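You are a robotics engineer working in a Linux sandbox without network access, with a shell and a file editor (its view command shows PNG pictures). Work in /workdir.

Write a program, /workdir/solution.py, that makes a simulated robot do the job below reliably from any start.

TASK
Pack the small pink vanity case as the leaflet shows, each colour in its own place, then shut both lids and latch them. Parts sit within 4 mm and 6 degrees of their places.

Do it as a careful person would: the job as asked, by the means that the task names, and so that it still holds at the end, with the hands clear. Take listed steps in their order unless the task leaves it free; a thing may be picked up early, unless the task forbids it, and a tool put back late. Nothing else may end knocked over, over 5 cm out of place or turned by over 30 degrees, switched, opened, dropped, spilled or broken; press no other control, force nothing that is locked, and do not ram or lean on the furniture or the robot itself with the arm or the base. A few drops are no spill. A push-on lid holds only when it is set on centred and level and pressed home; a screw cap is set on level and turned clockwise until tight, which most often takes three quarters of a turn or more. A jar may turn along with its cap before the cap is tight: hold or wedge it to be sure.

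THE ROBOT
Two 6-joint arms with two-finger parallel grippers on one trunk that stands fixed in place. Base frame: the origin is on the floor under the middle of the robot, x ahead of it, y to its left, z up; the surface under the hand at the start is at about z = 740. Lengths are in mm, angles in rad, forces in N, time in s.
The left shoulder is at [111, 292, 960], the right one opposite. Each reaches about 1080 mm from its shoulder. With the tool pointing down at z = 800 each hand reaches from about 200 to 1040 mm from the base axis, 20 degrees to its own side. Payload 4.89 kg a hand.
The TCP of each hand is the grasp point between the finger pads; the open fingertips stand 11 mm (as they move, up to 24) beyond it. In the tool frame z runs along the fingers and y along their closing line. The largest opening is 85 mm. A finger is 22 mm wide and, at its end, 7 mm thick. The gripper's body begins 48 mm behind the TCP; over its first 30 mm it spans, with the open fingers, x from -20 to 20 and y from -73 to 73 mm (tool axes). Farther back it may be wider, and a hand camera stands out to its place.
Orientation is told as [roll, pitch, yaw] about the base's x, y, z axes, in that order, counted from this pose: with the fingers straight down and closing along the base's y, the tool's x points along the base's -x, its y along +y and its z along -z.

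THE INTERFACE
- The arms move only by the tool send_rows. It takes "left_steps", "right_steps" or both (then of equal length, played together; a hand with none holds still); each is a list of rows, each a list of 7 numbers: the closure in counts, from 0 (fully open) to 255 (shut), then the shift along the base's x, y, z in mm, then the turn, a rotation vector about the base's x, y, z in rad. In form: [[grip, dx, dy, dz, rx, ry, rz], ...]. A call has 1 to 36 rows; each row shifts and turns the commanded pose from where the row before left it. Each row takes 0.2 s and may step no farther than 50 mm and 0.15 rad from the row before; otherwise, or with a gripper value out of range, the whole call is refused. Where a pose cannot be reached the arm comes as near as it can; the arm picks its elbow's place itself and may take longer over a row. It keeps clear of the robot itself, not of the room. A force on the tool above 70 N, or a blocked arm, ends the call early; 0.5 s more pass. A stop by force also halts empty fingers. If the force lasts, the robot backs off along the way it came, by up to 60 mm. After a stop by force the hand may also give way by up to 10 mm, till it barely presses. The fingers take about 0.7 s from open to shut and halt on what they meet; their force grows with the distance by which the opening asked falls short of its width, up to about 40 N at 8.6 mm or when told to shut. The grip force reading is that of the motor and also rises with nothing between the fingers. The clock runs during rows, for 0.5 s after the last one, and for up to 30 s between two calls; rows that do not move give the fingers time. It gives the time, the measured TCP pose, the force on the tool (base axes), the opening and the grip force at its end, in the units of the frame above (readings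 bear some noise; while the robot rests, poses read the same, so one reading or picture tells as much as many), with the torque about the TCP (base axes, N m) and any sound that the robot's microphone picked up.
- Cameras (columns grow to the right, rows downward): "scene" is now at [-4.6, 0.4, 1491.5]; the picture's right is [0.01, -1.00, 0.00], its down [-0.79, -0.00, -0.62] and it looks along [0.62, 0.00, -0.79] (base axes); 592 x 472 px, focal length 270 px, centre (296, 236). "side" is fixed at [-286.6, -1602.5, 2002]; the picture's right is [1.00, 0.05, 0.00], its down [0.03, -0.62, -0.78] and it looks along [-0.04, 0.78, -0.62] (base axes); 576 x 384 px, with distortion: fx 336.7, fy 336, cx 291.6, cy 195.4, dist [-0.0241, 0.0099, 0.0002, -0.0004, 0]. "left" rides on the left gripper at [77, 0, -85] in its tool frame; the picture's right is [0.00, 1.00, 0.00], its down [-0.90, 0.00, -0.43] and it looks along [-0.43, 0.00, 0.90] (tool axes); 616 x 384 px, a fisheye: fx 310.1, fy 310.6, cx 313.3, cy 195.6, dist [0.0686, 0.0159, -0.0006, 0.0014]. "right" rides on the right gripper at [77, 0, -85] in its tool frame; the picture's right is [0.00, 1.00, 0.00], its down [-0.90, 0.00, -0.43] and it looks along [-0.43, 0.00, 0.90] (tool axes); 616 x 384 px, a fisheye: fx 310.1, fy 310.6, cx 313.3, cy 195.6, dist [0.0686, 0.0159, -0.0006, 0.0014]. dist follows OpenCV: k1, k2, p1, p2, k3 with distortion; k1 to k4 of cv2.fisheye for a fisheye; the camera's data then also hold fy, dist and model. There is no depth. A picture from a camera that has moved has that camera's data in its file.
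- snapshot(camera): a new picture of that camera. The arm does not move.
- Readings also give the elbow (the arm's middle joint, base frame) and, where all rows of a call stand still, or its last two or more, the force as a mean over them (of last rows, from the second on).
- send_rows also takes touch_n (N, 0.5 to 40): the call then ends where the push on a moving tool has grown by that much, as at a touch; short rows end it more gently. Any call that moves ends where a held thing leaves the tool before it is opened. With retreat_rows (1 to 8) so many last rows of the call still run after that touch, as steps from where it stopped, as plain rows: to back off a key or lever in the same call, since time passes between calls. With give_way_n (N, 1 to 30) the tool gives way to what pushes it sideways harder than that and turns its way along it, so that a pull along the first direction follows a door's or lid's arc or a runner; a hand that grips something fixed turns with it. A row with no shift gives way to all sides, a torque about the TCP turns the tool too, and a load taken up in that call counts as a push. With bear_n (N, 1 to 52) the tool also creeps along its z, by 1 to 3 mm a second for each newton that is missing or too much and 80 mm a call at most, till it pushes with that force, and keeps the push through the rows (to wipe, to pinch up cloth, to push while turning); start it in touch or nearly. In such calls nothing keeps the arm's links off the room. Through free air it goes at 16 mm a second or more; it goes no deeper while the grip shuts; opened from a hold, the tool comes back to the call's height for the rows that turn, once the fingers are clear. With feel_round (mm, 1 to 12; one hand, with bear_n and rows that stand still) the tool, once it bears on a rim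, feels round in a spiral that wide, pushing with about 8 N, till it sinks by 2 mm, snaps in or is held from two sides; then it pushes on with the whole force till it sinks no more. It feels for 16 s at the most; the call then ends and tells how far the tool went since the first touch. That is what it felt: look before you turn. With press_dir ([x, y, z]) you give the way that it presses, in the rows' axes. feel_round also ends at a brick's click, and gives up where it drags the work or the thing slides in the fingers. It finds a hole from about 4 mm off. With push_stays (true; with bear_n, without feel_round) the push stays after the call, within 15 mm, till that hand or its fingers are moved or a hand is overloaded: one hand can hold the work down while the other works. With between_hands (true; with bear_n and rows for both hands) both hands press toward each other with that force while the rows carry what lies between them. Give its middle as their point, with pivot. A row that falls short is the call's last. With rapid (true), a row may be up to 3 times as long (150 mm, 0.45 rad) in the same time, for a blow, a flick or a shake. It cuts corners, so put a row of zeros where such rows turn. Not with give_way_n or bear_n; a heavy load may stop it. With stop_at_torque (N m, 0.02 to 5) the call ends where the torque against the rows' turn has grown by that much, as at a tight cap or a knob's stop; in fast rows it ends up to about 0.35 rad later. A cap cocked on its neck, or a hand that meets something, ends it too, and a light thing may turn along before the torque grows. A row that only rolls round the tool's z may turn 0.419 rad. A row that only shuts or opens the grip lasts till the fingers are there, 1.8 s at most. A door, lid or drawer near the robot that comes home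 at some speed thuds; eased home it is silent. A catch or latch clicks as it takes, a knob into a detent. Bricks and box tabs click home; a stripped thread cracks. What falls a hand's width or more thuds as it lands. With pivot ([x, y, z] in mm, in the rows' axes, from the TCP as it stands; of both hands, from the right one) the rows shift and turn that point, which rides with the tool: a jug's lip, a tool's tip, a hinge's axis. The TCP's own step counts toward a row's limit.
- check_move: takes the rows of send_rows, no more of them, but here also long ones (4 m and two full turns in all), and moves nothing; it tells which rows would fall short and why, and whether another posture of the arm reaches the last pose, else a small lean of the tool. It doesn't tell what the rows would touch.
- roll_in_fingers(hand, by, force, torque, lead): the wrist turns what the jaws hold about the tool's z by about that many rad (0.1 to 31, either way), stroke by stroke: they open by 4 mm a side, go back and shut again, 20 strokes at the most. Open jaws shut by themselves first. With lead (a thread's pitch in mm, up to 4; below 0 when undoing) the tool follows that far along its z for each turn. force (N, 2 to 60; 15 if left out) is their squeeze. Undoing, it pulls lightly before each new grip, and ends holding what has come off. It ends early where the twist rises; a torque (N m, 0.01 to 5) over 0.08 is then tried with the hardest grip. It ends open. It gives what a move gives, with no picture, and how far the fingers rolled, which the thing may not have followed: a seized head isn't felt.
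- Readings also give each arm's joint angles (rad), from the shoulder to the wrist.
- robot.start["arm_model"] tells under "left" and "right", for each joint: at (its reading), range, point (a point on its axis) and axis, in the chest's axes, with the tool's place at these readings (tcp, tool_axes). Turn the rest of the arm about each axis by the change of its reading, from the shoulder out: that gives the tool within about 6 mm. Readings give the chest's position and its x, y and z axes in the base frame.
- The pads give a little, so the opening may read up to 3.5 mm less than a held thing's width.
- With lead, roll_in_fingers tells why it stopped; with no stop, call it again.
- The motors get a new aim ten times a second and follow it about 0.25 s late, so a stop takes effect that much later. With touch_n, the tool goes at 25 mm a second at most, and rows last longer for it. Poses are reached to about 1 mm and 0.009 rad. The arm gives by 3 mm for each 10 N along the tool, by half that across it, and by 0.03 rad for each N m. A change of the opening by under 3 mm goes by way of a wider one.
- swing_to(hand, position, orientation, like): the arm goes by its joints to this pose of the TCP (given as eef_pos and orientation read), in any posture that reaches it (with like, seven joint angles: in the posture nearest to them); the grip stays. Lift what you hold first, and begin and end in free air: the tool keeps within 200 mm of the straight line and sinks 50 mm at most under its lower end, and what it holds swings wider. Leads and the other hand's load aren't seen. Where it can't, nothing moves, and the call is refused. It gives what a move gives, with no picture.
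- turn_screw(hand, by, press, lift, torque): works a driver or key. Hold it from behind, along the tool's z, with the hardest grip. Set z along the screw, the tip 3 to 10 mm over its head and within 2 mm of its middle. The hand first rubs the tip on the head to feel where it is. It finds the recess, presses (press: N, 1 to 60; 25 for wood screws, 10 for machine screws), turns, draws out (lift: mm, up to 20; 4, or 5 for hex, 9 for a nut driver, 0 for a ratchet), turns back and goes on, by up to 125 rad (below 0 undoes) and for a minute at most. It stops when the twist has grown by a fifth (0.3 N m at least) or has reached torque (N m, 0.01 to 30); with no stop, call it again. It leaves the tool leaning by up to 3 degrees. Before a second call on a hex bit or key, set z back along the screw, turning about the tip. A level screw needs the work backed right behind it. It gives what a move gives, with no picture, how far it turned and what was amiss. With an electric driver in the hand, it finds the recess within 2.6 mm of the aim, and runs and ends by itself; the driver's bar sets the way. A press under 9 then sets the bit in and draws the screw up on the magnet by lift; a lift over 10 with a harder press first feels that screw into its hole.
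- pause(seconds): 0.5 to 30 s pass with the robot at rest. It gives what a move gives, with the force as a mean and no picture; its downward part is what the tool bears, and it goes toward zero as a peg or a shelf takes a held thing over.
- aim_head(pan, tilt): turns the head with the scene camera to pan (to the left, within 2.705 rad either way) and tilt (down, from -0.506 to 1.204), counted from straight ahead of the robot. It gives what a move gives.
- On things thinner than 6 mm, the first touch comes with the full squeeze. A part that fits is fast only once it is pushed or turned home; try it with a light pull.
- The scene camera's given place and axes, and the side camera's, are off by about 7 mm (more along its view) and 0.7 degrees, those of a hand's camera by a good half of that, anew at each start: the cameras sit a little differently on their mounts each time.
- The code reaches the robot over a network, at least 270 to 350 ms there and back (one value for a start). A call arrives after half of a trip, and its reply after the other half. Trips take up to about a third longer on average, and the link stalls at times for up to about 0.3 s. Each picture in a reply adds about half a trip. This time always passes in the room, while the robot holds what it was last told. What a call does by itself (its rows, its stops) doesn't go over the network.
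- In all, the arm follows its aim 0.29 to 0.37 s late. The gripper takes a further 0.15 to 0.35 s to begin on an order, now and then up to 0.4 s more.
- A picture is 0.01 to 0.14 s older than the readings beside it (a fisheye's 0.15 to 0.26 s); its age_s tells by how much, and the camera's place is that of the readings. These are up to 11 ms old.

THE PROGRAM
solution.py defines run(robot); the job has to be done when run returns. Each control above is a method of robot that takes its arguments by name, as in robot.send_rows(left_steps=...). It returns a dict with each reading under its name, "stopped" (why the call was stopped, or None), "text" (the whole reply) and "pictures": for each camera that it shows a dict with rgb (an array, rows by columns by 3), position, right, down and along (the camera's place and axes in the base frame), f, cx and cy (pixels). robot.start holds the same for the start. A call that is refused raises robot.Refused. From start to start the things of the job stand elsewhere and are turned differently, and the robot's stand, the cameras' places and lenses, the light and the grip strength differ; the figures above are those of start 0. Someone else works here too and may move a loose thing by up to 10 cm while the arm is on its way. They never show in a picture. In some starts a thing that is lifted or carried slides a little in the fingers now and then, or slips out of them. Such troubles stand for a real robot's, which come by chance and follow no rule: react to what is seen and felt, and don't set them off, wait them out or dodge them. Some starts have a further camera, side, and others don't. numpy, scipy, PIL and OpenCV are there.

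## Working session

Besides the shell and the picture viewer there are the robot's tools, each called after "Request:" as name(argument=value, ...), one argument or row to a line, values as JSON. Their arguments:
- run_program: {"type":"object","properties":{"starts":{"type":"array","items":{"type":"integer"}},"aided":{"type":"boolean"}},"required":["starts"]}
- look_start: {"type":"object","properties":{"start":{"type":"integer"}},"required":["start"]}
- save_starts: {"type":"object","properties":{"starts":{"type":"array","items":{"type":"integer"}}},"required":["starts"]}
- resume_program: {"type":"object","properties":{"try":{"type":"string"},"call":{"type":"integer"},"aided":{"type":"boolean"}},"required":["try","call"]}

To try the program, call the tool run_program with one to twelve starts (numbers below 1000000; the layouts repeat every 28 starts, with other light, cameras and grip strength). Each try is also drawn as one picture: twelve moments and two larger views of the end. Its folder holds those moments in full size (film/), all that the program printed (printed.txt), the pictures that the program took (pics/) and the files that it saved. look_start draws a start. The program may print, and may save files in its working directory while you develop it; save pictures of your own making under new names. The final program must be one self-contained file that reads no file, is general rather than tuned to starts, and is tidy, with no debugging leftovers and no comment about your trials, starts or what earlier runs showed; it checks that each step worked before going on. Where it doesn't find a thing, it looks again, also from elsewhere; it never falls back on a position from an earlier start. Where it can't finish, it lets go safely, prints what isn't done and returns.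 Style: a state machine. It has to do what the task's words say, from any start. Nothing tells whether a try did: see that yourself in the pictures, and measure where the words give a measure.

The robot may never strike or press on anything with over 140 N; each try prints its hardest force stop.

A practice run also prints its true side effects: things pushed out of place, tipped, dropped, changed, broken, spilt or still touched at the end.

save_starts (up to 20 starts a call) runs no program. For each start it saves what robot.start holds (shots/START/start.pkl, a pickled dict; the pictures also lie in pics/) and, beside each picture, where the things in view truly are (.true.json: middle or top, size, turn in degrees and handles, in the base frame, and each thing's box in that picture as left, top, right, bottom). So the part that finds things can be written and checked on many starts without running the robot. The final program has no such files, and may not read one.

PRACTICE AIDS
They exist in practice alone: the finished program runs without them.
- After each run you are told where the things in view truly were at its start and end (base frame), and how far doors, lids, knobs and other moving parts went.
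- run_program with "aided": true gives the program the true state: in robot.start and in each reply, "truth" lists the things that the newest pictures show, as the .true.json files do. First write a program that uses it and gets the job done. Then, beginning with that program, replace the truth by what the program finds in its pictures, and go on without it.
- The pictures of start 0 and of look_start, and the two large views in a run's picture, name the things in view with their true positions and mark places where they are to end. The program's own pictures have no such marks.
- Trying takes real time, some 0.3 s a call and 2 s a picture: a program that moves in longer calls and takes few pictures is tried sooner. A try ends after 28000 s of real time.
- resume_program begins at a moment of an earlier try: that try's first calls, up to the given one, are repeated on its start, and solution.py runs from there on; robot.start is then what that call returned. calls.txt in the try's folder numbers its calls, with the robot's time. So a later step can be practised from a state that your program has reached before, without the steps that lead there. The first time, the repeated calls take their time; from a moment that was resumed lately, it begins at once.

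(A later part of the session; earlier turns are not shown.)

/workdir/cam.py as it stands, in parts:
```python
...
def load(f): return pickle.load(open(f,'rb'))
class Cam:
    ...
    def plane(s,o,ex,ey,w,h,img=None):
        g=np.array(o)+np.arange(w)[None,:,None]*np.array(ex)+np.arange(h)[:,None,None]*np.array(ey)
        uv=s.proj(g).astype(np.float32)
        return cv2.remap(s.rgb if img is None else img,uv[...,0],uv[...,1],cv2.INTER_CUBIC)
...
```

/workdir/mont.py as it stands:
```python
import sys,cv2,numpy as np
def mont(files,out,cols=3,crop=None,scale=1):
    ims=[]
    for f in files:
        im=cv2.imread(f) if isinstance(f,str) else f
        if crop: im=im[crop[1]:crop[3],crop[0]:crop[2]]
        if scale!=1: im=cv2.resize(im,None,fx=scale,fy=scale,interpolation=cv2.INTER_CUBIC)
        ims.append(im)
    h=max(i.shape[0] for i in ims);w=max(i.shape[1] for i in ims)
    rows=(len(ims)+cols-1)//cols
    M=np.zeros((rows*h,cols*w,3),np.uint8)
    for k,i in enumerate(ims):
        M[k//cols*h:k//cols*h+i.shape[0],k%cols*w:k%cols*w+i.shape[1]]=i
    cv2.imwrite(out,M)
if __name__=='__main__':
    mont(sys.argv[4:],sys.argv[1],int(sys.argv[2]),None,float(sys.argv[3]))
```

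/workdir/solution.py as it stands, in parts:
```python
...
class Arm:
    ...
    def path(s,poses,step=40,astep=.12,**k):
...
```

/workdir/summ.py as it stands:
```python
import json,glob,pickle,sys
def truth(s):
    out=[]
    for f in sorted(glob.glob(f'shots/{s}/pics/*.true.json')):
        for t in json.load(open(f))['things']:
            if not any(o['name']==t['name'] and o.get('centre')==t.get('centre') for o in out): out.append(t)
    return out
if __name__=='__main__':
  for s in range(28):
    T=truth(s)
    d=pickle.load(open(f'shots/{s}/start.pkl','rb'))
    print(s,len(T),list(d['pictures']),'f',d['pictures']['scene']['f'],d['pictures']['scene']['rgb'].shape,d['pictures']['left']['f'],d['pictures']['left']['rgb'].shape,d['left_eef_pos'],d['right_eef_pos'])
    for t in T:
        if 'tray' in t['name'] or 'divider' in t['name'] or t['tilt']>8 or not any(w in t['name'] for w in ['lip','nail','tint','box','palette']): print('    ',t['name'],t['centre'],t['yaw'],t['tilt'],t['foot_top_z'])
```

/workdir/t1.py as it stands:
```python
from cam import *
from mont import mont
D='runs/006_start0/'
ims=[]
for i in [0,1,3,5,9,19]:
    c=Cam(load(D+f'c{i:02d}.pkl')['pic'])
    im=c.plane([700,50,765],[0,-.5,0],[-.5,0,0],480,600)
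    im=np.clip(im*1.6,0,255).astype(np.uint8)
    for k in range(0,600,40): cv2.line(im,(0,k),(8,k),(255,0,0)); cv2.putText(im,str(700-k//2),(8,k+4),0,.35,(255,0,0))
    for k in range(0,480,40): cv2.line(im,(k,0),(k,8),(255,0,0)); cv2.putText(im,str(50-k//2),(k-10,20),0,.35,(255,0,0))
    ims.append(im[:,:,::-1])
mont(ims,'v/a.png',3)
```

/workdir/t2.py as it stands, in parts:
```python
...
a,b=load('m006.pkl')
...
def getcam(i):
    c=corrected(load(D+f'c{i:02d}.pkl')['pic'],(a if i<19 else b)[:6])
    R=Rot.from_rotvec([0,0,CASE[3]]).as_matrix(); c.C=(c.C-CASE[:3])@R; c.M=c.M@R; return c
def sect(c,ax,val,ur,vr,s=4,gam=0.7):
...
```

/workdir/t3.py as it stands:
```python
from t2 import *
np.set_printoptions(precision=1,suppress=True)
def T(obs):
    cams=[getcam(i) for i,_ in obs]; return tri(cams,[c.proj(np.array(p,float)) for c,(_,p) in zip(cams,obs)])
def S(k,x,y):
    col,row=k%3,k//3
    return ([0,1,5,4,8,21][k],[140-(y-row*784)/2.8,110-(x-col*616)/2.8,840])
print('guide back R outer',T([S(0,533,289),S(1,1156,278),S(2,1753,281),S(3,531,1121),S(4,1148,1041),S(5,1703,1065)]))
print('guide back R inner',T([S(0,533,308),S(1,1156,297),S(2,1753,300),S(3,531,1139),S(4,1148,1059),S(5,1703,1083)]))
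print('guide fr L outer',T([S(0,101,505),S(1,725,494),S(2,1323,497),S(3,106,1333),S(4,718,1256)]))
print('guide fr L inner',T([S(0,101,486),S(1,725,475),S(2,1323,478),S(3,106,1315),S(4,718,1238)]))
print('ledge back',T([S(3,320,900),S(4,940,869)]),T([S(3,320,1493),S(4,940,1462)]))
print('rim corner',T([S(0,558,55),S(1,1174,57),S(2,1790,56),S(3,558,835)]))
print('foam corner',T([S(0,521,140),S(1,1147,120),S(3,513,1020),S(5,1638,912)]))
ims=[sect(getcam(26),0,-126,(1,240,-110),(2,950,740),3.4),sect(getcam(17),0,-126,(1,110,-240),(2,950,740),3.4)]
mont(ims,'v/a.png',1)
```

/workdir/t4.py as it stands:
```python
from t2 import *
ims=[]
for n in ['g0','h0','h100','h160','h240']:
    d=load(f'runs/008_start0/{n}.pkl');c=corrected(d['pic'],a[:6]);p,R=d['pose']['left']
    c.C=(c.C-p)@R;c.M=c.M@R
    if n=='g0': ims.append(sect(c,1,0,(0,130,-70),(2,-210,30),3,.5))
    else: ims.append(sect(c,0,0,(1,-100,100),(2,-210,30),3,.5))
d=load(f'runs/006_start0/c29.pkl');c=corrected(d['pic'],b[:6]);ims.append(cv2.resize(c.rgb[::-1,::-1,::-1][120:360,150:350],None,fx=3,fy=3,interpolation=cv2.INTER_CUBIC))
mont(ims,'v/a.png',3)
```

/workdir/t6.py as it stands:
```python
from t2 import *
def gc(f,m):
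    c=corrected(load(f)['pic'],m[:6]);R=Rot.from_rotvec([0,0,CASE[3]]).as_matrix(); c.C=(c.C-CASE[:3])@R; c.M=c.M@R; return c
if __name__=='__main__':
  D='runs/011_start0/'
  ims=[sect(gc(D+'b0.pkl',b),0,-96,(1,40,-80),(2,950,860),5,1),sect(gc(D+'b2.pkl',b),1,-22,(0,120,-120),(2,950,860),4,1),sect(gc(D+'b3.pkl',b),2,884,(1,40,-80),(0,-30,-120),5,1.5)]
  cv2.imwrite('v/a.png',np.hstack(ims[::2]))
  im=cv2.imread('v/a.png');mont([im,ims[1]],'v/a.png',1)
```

View /workdir/v/a.png

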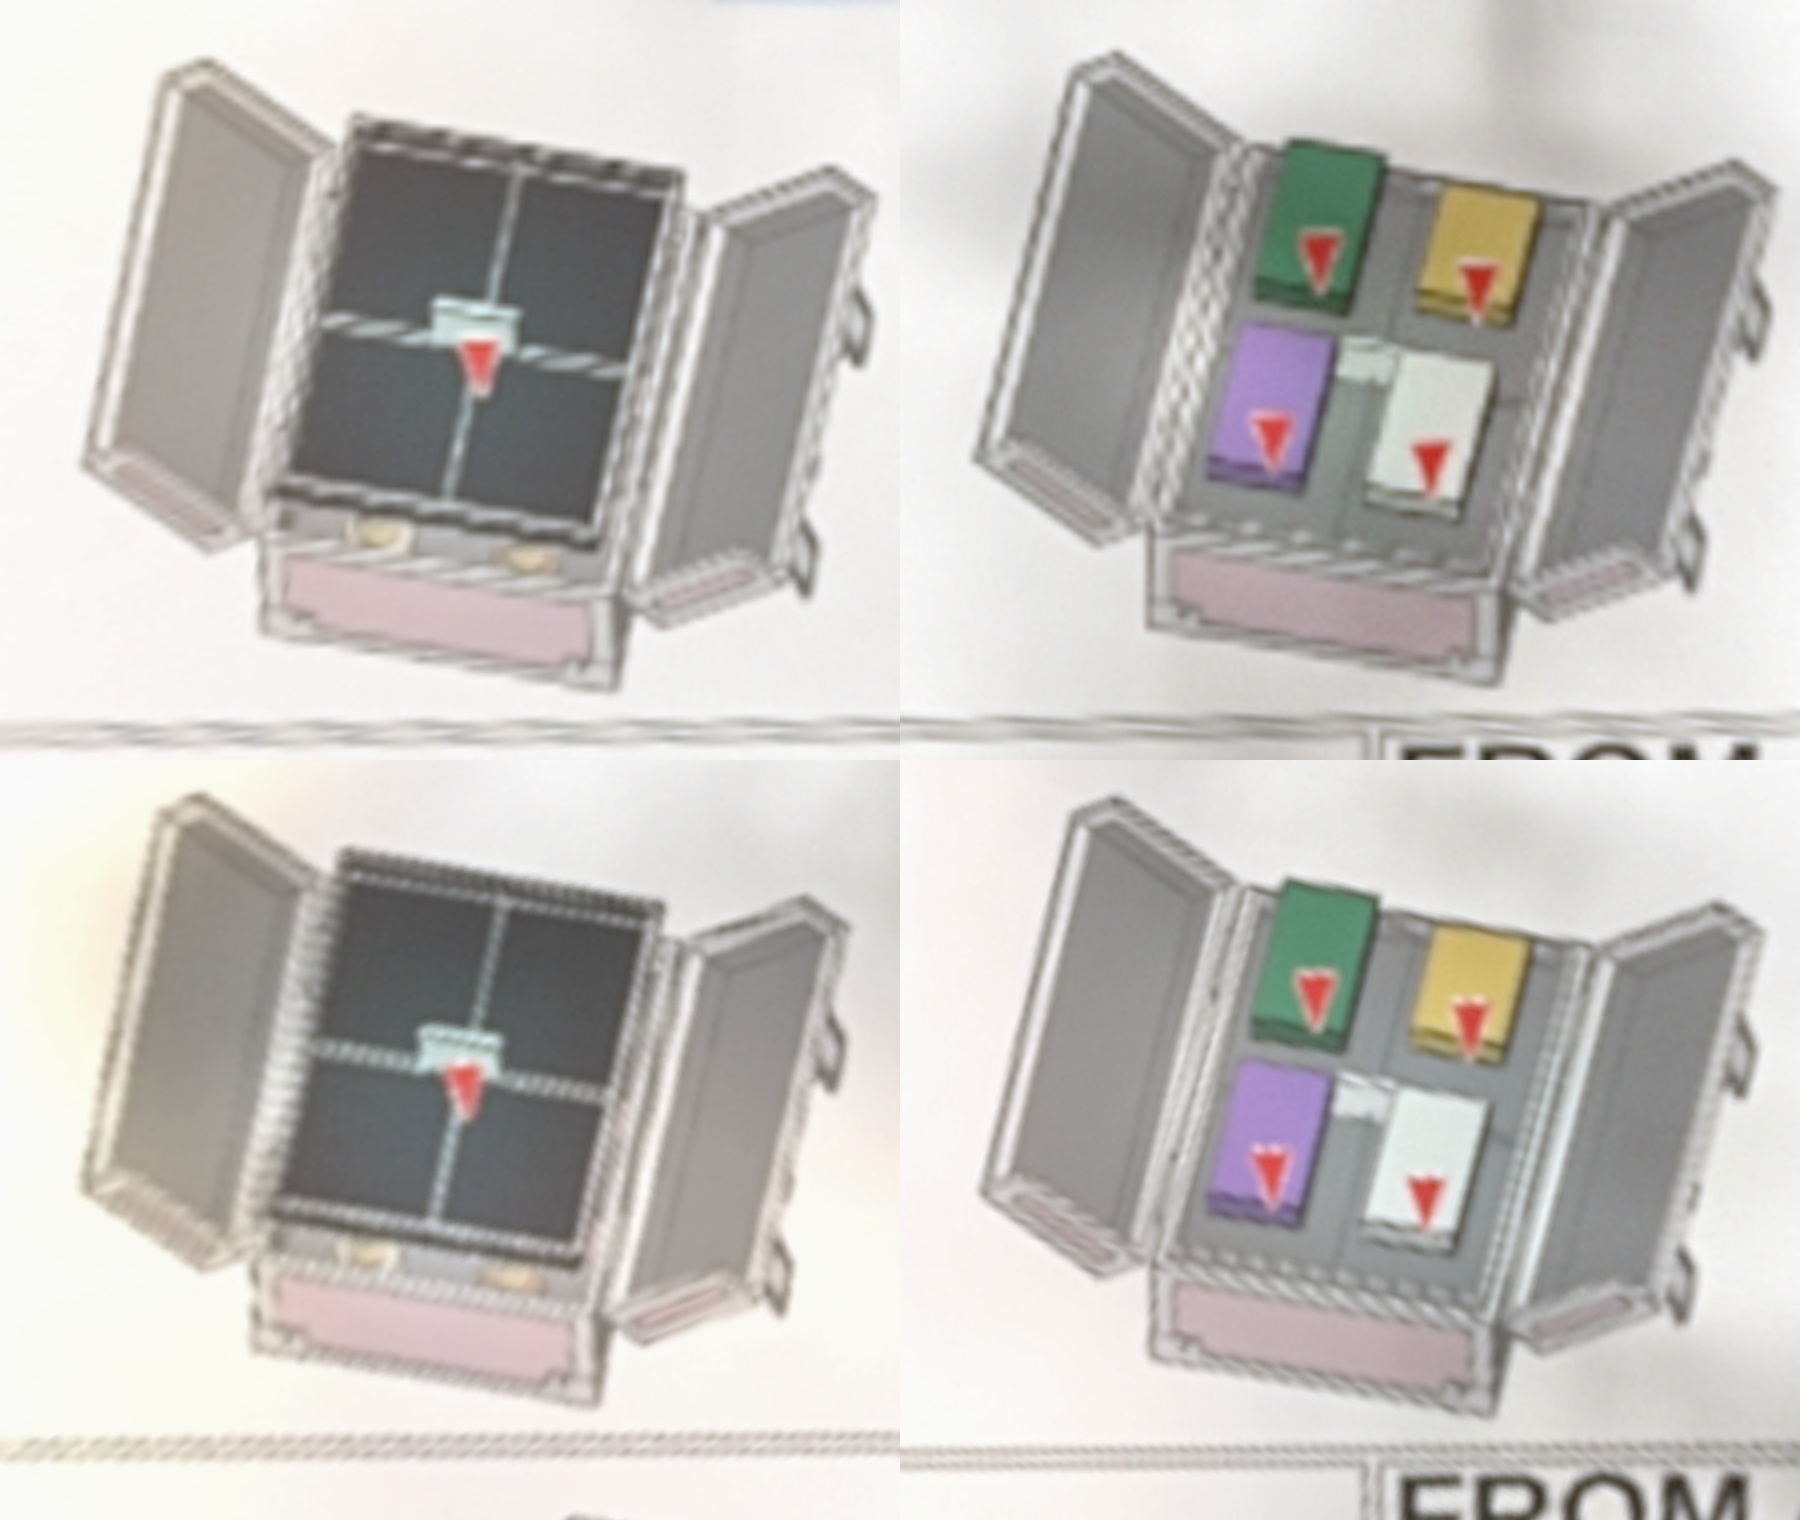

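View /workdir/start0/pics/000_right.png

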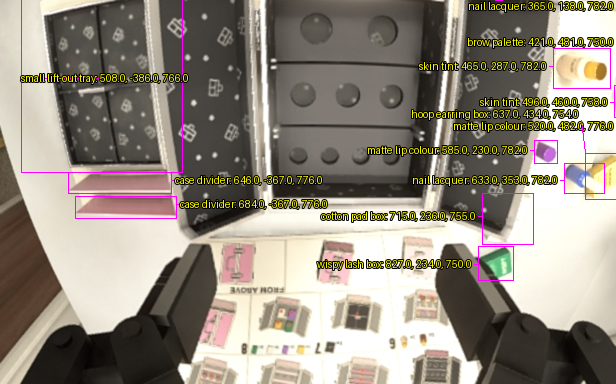

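```bash
cd /workdir; export OMP_NUM_THREADS=1 OPENBLAS_NUM_THREADS=1; python -c "
from summ import truth
for t in truth(0): print(t['name'],t['size'],t['centre'],t['yaw'],t['tilt'])
"
cat > t8.py <<'E'
from t2 import *
import json
print([ (t['centre'],t['yaw']) for i in (11,12,13) for t in load(D+f'c{i}.pkl')['truth'] or [] if 'tray' in t['name']])
ims=[sect(getcam(i),2,760,(1,-200,-480),(0,90,-130),3.2) for i in [11,12,13]]+[cv2.resize(cv2.imread(D+'c13.png')[::-1,::-1],None,fx=1.45,fy=1.45)]
mont(ims,'v/a.png',2)
E
python t8.py
```

```text
case divider [178.0, 3.0, 60.0] [646.0, -367.0, 776.0] -90.0 2
case divider [178.0, 3.0, 60.0] [684.0, -367.0, 776.0] -90.0 2
matte lip colour [22.0, 22.0, 72.0] [565.0, 168.0, 782.0] -179.0 0
matte lip colour [22.0, 22.0, 72.0] [520.0, 482.0, 776.0] 51.0 0
matte lip colour [22.0, 22.0, 72.0] [585.0, 230.0, 782.0] -17.0 0
matte lip colour [22.0, 22.0, 72.0] [619.0, 164.0, 782.0] 158.0 0
nail lacquer [29.0, 29.0, 72.0] [365.0, 138.0, 782.0] 94.0 0
nail lacquer [29.0, 29.0, 72.0] [438.0, 164.0, 782.0] -16.0 0
nail lacquer [29.0, 29.0, 72.0] [633.0, 353.0, 782.0] -172.0 0
skin tint [36.0, 36.0, 73.0] [465.0, 287.0, 782.0] -5.0 0
skin tint [36.0, 36.0, 73.0] [496.0, 460.0, 758.0] 179.0 90
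small lift-out tray [175.0, 234.0, 40.0] [508.0, -386.0, 766.0] 89.0 0
wispy lash box [52.0, 90.0, 20.0] [827.0, 234.0, 750.0] -156.0 0
cotton pad box [52.0, 90.0, 20.0] [715.0, 236.0, 755.0] 83.0 6
brow palette [52.0, 90.0, 20.0] [421.0, 481.0, 750.0] -82.0 0
hoop earring box [52.0, 70.0, 20.0] [637.0, 434.0, 754.0] -153.0 5
[([508.0, -386.0, 766.0], 89.0), ([508.0, -386.0, 766.0], 89.0), ([508.0, -386.0, 766.0], 89.0)]
```

View /workdir/v/a.png

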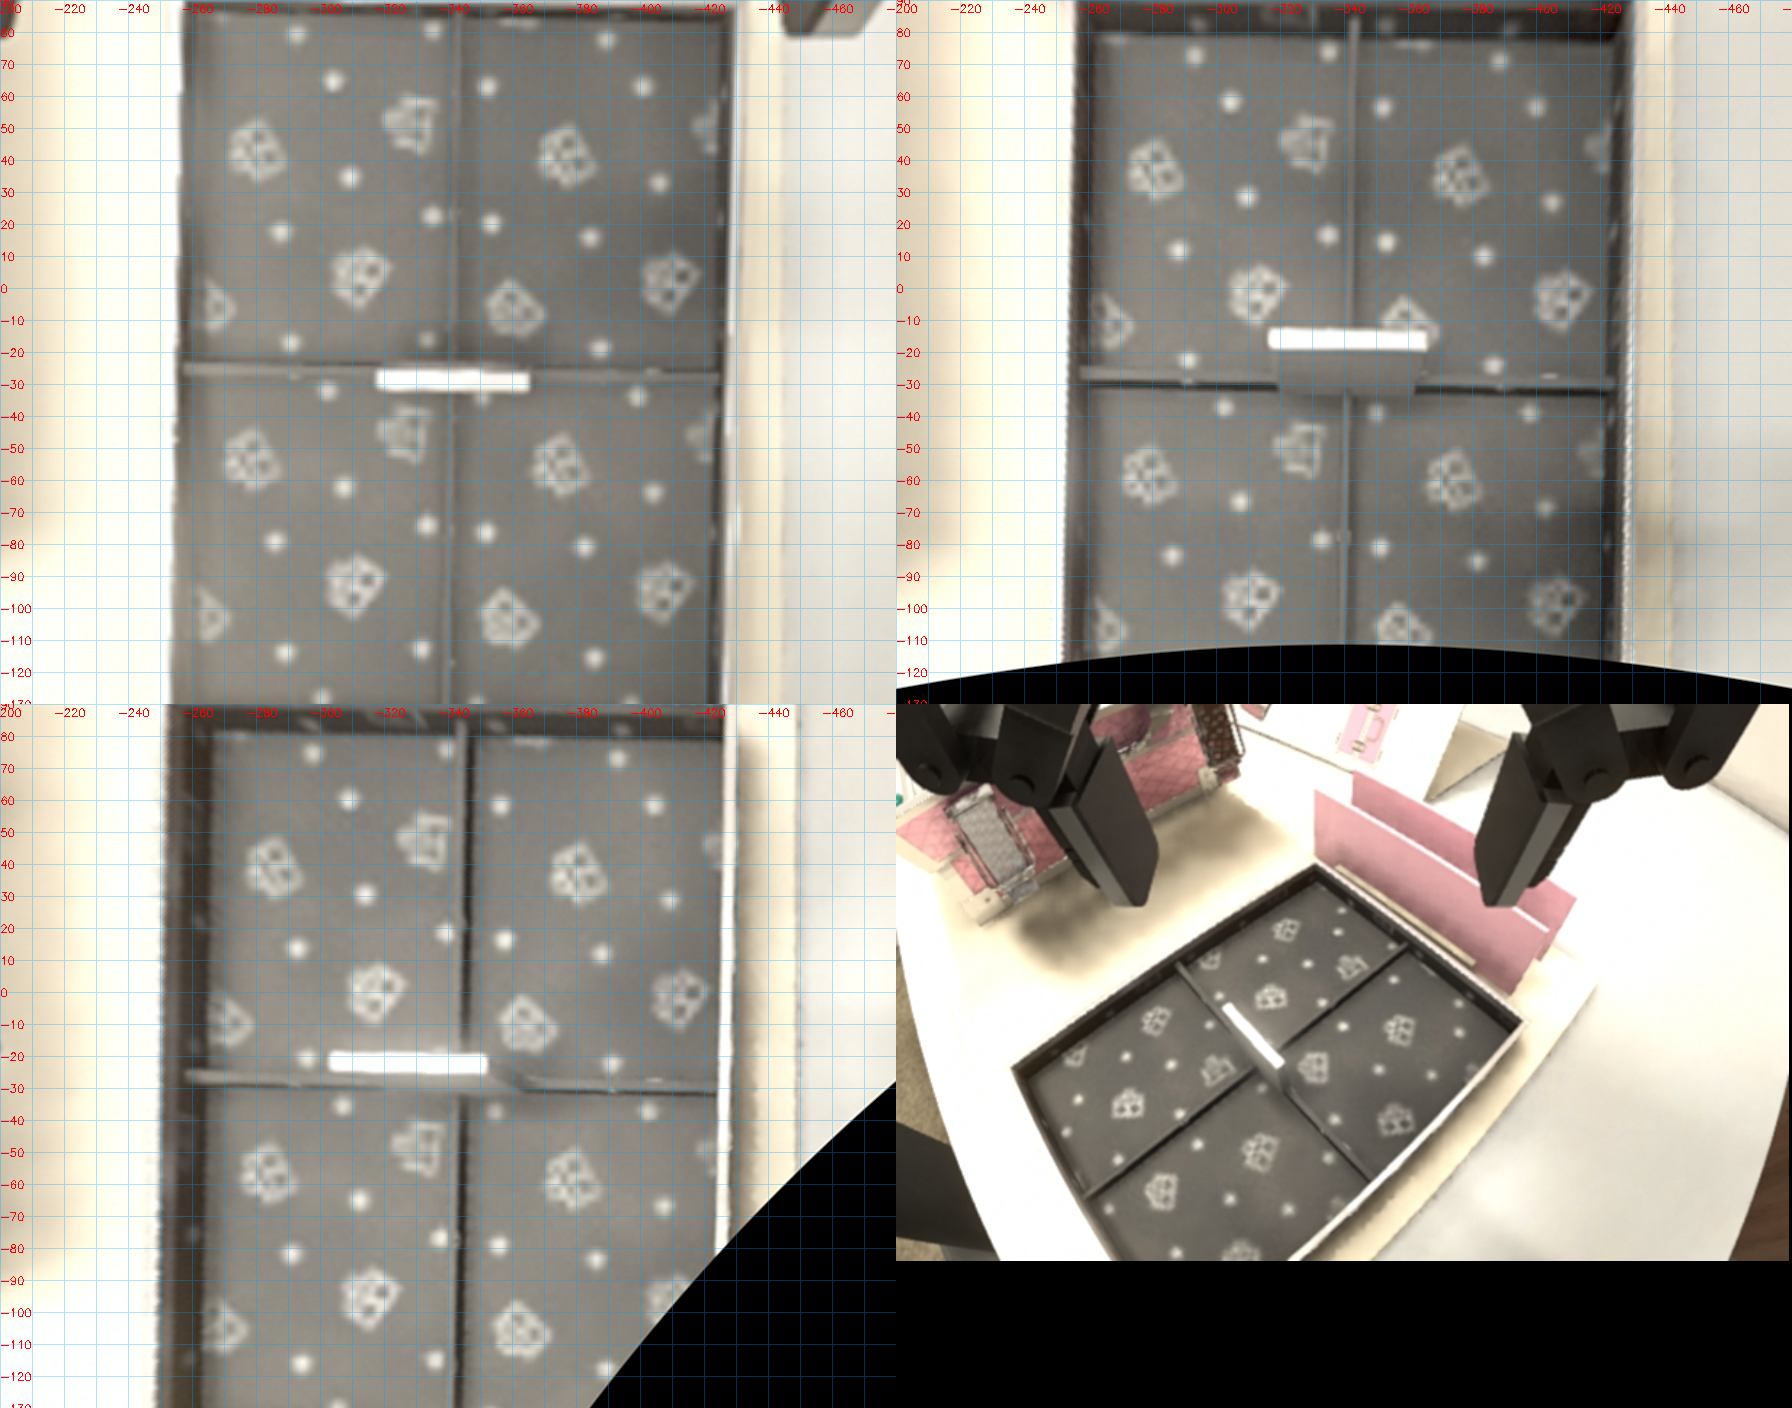

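```bash
cd /workdir; export OMP_NUM_THREADS=1 OPENBLAS_NUM_THREADS=1; cat > t7.py <<'E'
from t2 import *
from t6 import gc
from scipy.optimize import minimize
cams=[gc(f'runs/005_start0/l{k}.pkl',a) for k in (4,6,7,8)]
for c in cams:
    g=cv2.cvtColor(c.rgb,cv2.COLOR_RGB2GRAY).astype(np.float32); c.hp=(cv2.GaussianBlur(g,(0,0),1.2)/cv2.GaussianBlur(g,(0,0),8)-1)
def frame(x):
    R=Rot.from_euler('ZY',[x[1],x[2]]).as_matrix()
    ex=R@[0,-1,0];ey=R@[0,0,-1.]
    return np.array([347+x[0],189,1007.]),ex,ey
def cost(x):
    A,ex,ey=frame(x); I=[c.plane(A+ex*140+ey*125,ex/2,ey/2,300,140,c.hp) for c in cams[:3]]
    return -sum(np.corrcoef(I[i].ravel(),I[j].ravel())[0,1] for i,j in((0,1),(0,2),(1,2)))
best=min(([d,.05,t] for d in range(-30,31,4) for t in np.arange(.4,.75,.03)),key=cost)
r=minimize(lambda y:cost(y*[10,.05,.05]),np.array(best)/[10,.05,.05],method='Nelder-Mead');x=r.x*[10,.05,.05];print(x,r.fun)
A,ex,ey=frame(x)
ims=[]
for k,u in ((1,135),(1,225),(2,135),(3,225)):
    c=cams[k]
    im=c.plane(A+ex*u+ey*133,ex/12,ey/12,900,760)
    im=np.clip(im/ (1+cv2.GaussianBlur(cv2.dilate(im,np.ones((191,191))),(0,0),60).astype(float))*250,0,255).astype(np.uint8)
    ims.append((255*(im[:,:,::-1]/255.)**.7).astype(np.uint8))
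mont(ims,'v/a.png',2)
pickle.dump(ims,open('v/leaf.pkl','wb'))
E
timeout 300 python t7.py
```

```text
[-10.59819006   0.02906593   0.39286078] -1.4156052584070062
```

View /workdir/v/a.png

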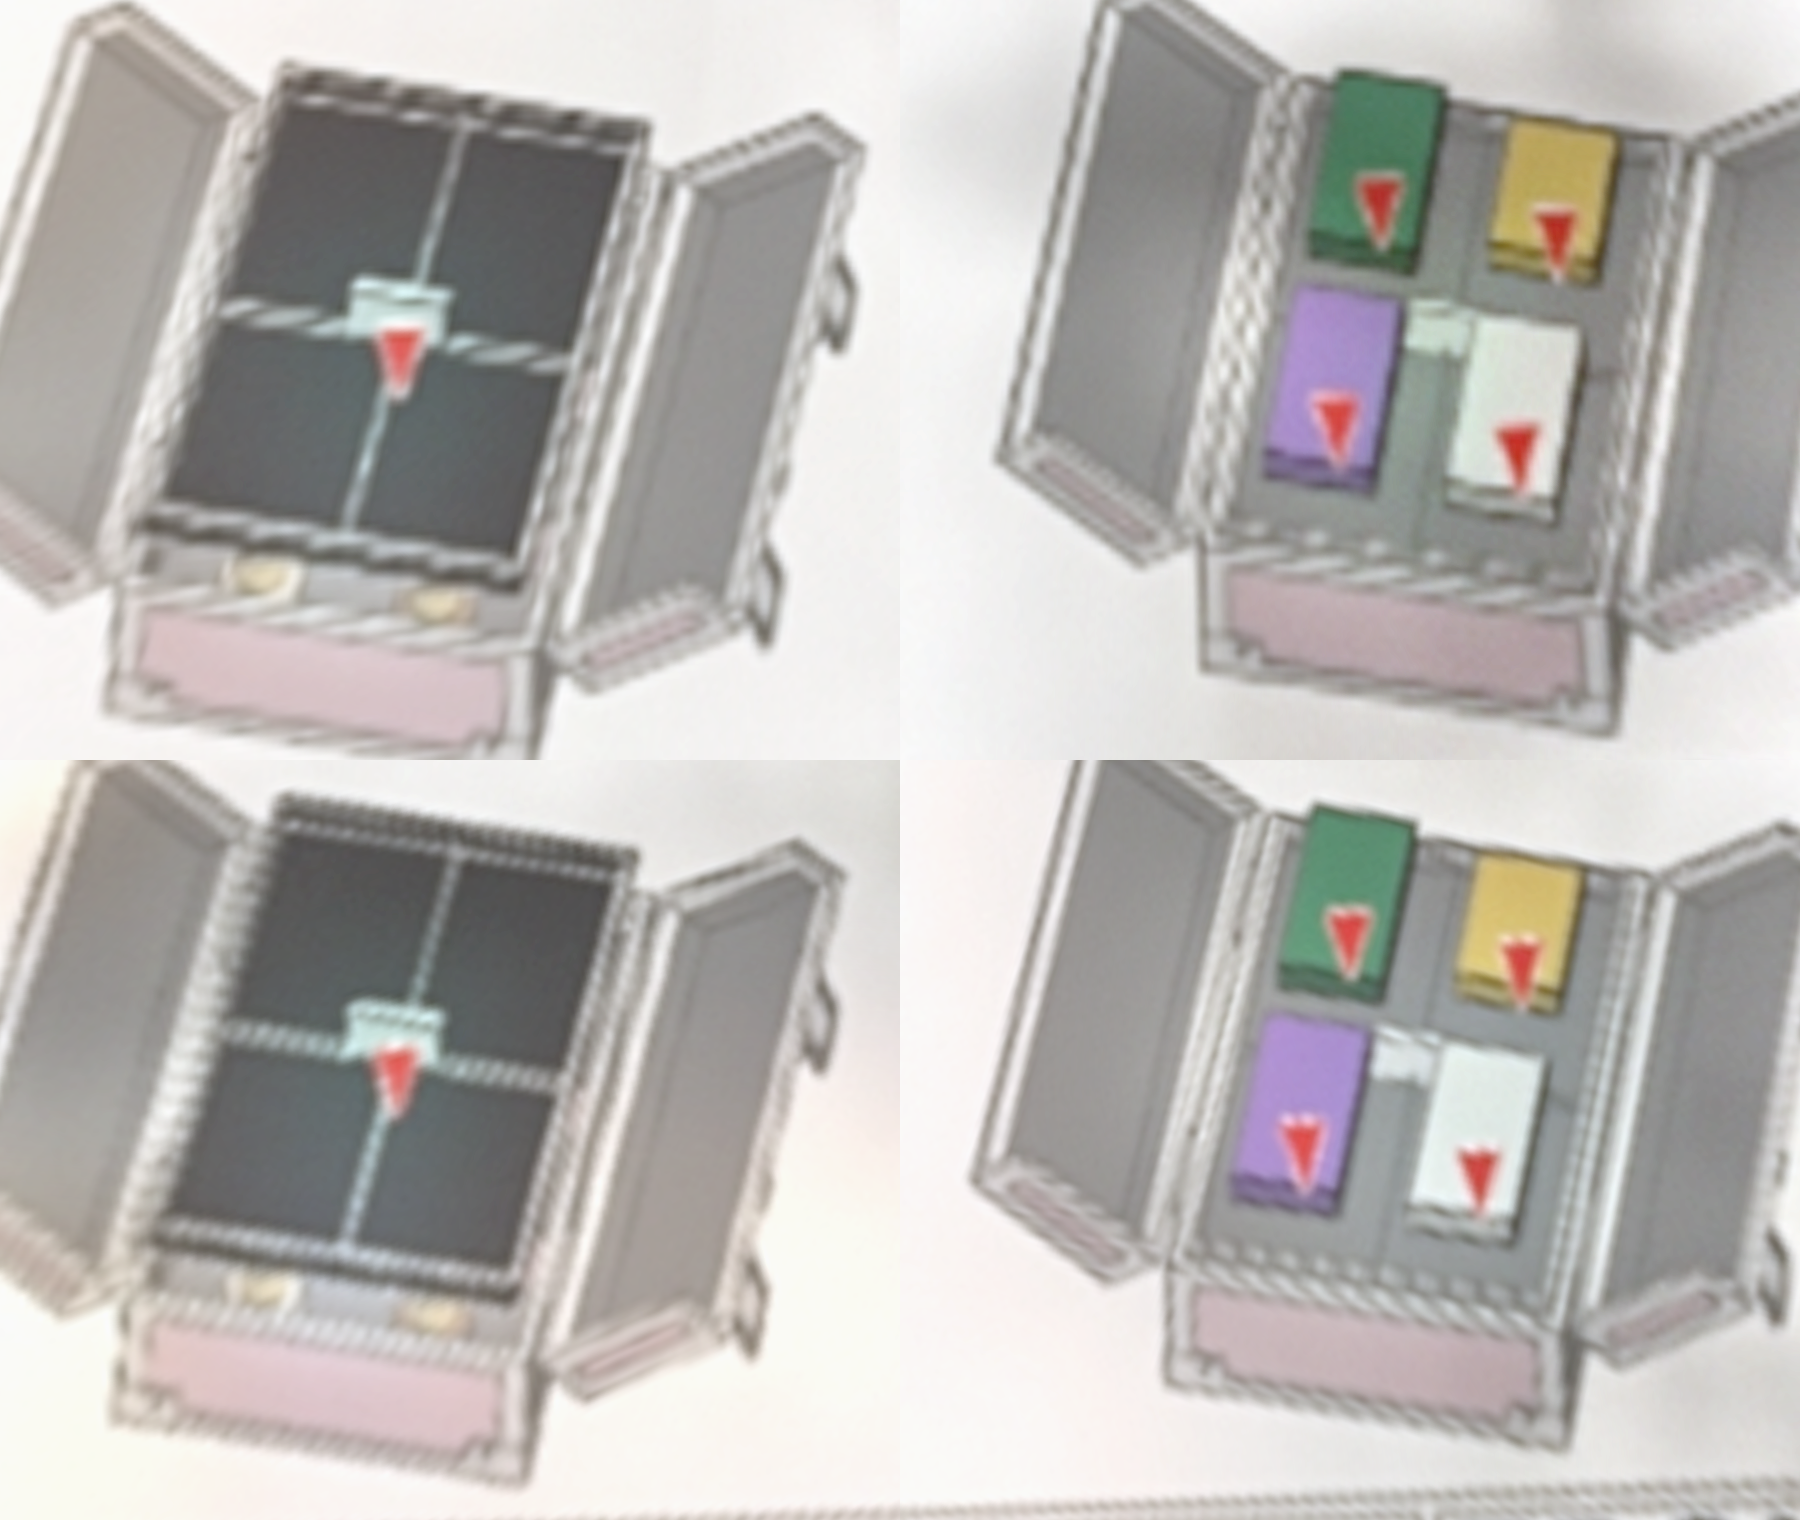

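```bash
cd /workdir; ls runs/013_start0/pics | head; ls runs/006_start0/pics | head -12; python -c "
import pickle
d=pickle.load(open('shots/0/start.pkl','rb'))
m=d['arm_model']
for k in m:
    print(k, m[k] if not isinstance(m[k],dict) else '')
    if isinstance(m[k],dict):
        for kk,v in m[k].items(): print('  ',kk,v)
"; tail -5 runs/013_start0/calls.txt | cut -c1-300; cat runs/013_start0/pics/$(ls runs/013_start0/pics | grep json | head -1); df -h /workdir | tail -1
```

```text
081_left.json
081_left.png
091_left.json
091_left.png
093_left.json
093_left.png
104_left.json
104_left.png
111_left.json
111_left.png
000_left.json
000_left.png
000_right.json
000_right.png
000_scene.json
000_scene.png
000_side.json
000_side.png
003_right.json
003_right.png
007_right.json
007_right.png
left 
   at [-0.37769, 0.17261, 0.0, 1.66033, 1.83294, 1.5708, -0.37769]
   range [[-2.96706, 2.96706], [-1.65806, 1.95477], [0.0, 0.0], [0.03491, 2.86234], [-1.15192, 4.76475], [-2.96706, 2.96706], [-3.05433, 3.05433]]
   point [[60.0, 420.0, 0.0], [110.9, 291.7, 0.0], [110.9, 291.7, 0.0], [130.5, 440.4, 418.7], [482.4, 580.0, 317.1], [529.2, 462.0, 317.1], [622.2, 498.9, 217.1]]
   axis [[0.0, 0.0, -1.0], [-0.3688, 0.9295, 0.0], [0.0, 0.0, 0.0], [-0.3688, 0.9295, 0.0], [0.3688, -0.9295, 0.0], [0.9295, 0.3688, 0.0], [0.0, 0.0, 1.0]]
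   slides [False, False, False, False, False, False, False]
   tcp [622.2, 498.8, 75.0]
   tool_axes [[-1.0, 0.0, 0.0], [0.0, 1.0, 0.0], [0.0, 0.0, -1.0]]
right 
   at [0.37298, 0.22515, 0.0, 1.48144, 1.70711, 1.57097, 0.3728]
   range [[-2.96706, 2.96706], [-1.65806, 1.95477], [0.0, 0.0], [0.03491, 2.86234], [-1.15192, 4.76475], [-2.96706, 2.96706], [-3.05433, 3.05433]]
   point [[60.0, -420.0, 0.0], [9.7, -291.5, 0.0], [9.7, -291.5, 0.0], [145.8, -378.9, 414.3], [507.5, -237.4, 361.2], [461.2, -119.1, 361.2], [554.4, -82.7, 261.3]]
   axis [[0.0, 0.0, 1.0], [-0.3643, 0.9313, 0.0], [0.0, 0.0, 0.0], [-0.3643, 0.9313, 0.0], [0.3643, -0.9313, 0.0], [-0.9313, -0.3643, -0.0005], [0.0005, 0.0001, -1.0]]
   slides [False, False, False, False, False, False, False]
   tcp [554.5, -82.7, 119.2]
   tool_axes [[-1.0, -0.0001, -0.0005], [-0.0001, 1.0, 0.0001], [0.0005, 0.0001, -1.0]]
98 174.2 s send_rows
99 176.1 s send_rows
100 176.4 s snapshot
101 179.7 s send_rows
102 180.1 s snapshot
{"position": [337.7, 13.1, 983.1], "right": [0.5624, 0.8268, 0.0032], "down": [0.4498, -0.3092, 0.8379], "along": [0.6938, -0.4698, -0.5458], "f": 310.1, "cx": 313.3, "cy": 195.6, "fy": 310.6, "dist": [0.0686, 0.0159, -0.0006, 0.0014], "model": "fisheye", "age_s": 0.239}/dev/vda        252G  1.8G   80G   3% /
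```

```bash
mkdir -p /workdir/src /workdir/old; cd /workdir; mv t1.py t3.py t4.py t5.py t7.py t8.py ba.py lib0.py old/ 2>/dev/null
cat > src/tap.py <<'E'


# ---- development logging (not part of the final program) ----
import pickle as _pk, time as _tm, traceback as _tb
_LOG = None
def dev(*a):
    if _LOG: _LOG.note(' '.join(np.array2string(x, precision=2, suppress_small=True, max_line_width=200) if isinstance(x, np.ndarray) else ('%.2f' % x if isinstance(x, float) else str(x)) for x in a))
class _Tap:
    def __init__(s, robot):
        s.r = robot; s.start = robot.start; s.Refused = robot.Refused; s.f = open('log.pkl', 'wb'); s.txt = open('dev.txt', 'w'); s.n = 0; s.t = 0; s.truth = robot.start.get('truth'); s.cpu = _tm.process_time()
        s.put('start', {}, robot.start)
    def note(s, t):
        s.txt.write('[%d %.0f] %s\n' % (s.n, s.t, t)); s.txt.flush()
    def put(s, name, k, r):
        r2 = dict(r); r2['pictures'] = {c: dict(p, rgb=cv2.imencode('.png', p['rgb'])[1]) for c, p in (r.get('pictures') or {}).items()}
        _pk.dump((s.n, name, k, r2), s.f); s.f.flush(); s.t = r.get('t', s.t)
        if r.get('truth'): s.truth = r['truth']
    def __getattr__(s, name):
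        def call(**k):
            c = _tm.process_time() - s.cpu
            if c > 2: s.note('cpu %.1f' % c)
            r = getattr(s.r, name)(**k); s.n += 1; s.put(name, k, r)
            if r.get('stopped'): s.note('STOP ' + str(r['stopped'])[:110])
            for l in r.get('text', '').split('\n'):
                if l.startswith('heard'): s.note(l)
            s.cpu = _tm.process_time()
            return r
        return call
_run = run
def run(robot):
    global _LOG
    _LOG = _Tap(robot)
    try: _run(_LOG)
    except Exception:
        dev(_tb.format_exc()); raise
E
cat > src/survey_head.py <<'E'
import math
import numpy as np, cv2
from scipy.spatial.transform import Rotation
def axes(pose): return Rotation.from_euler('xyz', pose[3:6]).as_matrix() @ np.diag([-1., 1., -1.])
CAMERA_AT = np.array([77., 0, -85]); CAMERA_TILT = math.atan2(.4318, .902)
def view_pose(at, look, yaw):
    pose = np.r_[at, 0, CAMERA_TILT - look, yaw].astype(float)
    pose[:3] -= axes(pose) @ CAMERA_AT
    return pose
class Arm:
    def __init__(s, robot, side):
        s.robot, s.side, s.reply, s.closure = robot, side, robot.start, 0
        s.pose = np.r_[s.reply[side + '_eef_pos'], s.reply[side + '_orientation']].astype(float)
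    def measured(s):
        p = np.r_[s.reply[s.side + '_eef_pos'], s.reply[s.side + '_orientation']].astype(float)
        p[5] += 2 * np.pi * round((s.pose[5] - p[5]) / 2 / np.pi)
        return p
    def rows(s, path, step=45, turn=.135, tail=(.6, .3, .1)):
        P = np.array([s.pose, *path], float); d = np.diff(P, axis=0)
        L = np.r_[0, np.cumsum(np.maximum(np.linalg.norm(d[:, :3], axis=1) / step, np.linalg.norm(d[:, 3:], axis=1) / turn) + 1e-6)]
        w = np.r_[.5, np.ones(max(0, math.ceil(L[-1] - .5 - sum(tail)))), tail]
        u = np.r_[0, np.cumsum(w)] / w.sum() * L[-1]
        Q = np.array([np.interp(u, L, c) for c in P.T]).T
        return [[s.closure, *map(float, b[:3] - a[:3]), *map(float, Rotation.from_matrix(axes(b) @ axes(a).T).as_rotvec())] for a, b in zip(Q, Q[1:])]
    def move(s, *path, **k):
        rows = s.rows(path, **k)
        for i in range(0, len(rows), 36):
            s.reply = s.robot.send_rows(**{s.side + '_steps': rows[i:i + 36]})
        s.pose = np.array(path[-1], float)
        e = s.measured() - s.pose; dev(s.side, len(rows), k, 'err', e[:3], e[3:] * 1000)
    def look(s, tag):
        dev('PIC', tag); s.robot.snapshot(camera=s.side)
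def run(robot):
    L, R = Arm(robot, 'left'), Arm(robot, 'right')
    a = R.rows([[520, -560, 1100, 0, 0, 0]]); b = L.rows([[520, 560, 1100, 0, 0, 0]]); n = max(len(a), len(b))
    R.reply = L.reply = robot.send_rows(right_steps=a + [[0] * 7] * (n - len(a)), left_steps=b + [[0] * 7] * (n - len(b)))
    R.pose[:] = [520, -560, 1100, 0, 0, 0]; L.pose[:] = [520, 560, 1100, 0, 0, 0]
    dev('PIC', 'scene'); T = robot.snapshot(camera='scene')['truth']
    T = T + robot.start['truth']
    dv = min((t['centre'] for t in T if 'divider' in t['name']), key=lambda c: c[0])
    C = np.array([dv[0] - 113, dv[1] + 322, 0.]); dev('case', C)
    h = np.pi / 2
    def views(arm, tag, vs):
        for i, (x, y, z, look, yaw) in enumerate(vs):
            arm.move(view_pose(C + [x, y, z], look, yaw), tail=[(.6, .3, .1), (.5,), (.6, .3, .1, .04, .02)][i % 3]); arm.look(tag + str(i))
    views(R, 'tray', [(-170, -350, 1100, .4, 0), (30, -460, 1080, .4, .9), (50, -420, 1090, .3, h)])
    views(R, 'calR', [(0, -110, 1050, .44, h), (-50, 0, 1080, .25, 0), (-15, 0, 975, .15, 0), (0, 30, 1080, .2, -h)])
    R.move([C[0] + 100, C[1] - 60, 1100, 0, -.5, 0]); views(R, 'leaf', [(170, -85, 1000, 1.0, 0)])
    R.move([C[0] + 100, C[1] - 60, 1100, 0, -.3, 0], [520, -560, 1100, 0, 0, 0])
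    views(L, 'item', [(130, 480, 1100, .3, -.7), (-60, 500, 1090, .4, -h)])
    views(L, 'calL', [(0, 110, 1050, .44, -h), (-50, 0, 1080, .25, 0), (-15, 0, 975, .15, 0), (0, -30, 1080, .2, h)])
    views(L, 'itemB', [(-20, 200, 1110, .35, h), (-220, 60, 1090, .3, .6), (-220, 340, 1090, .4, 0), (50, 330, 1110, .35, 0)])
    things = [t for t in T if t['centre'][1] > C[1] - 100]
    pick = [t for t in things if 'cotton' in t['name']][:1] + [t for t in things if t['tilt'] > 45][:1] + [t for t in things if 'tint' in t['name'] and t['tilt'] < 45][:2]
    for i, t in enumerate(pick):
        x, y, z = t['centre']
        zz = 880 if y - C[1] > 280 and x - C[0] < 240 else 965 if x - C[0] < 240 or y - C[1] > 280 else 1040
        up = L.pose.copy(); up[2] = 1040
        L.move(up, [x, y, 1040, 0, 0, -h * (i % 2)], [x, y, zz, 0, 0, -h * (i % 2)]); L.look('close %s %s' % (t['name'], t['centre']))
    rows = [[0, 0, 0, 100, 0, 0, 0], [0, 900, 0, 0, 0, 0, 0], [0, -900, 0, 0, 0, 0, 3], [0, 0, 0, 0, 0, 0, 3]]
    r = robot.check_move(left_steps=rows); dev(r)
    r = robot.check_move(left_steps=rows[:1]); dev(r)
E
cat src/survey_head.py src/tap.py > solution.py; python -m py_compile solution.py
```

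```text
(no output)
```

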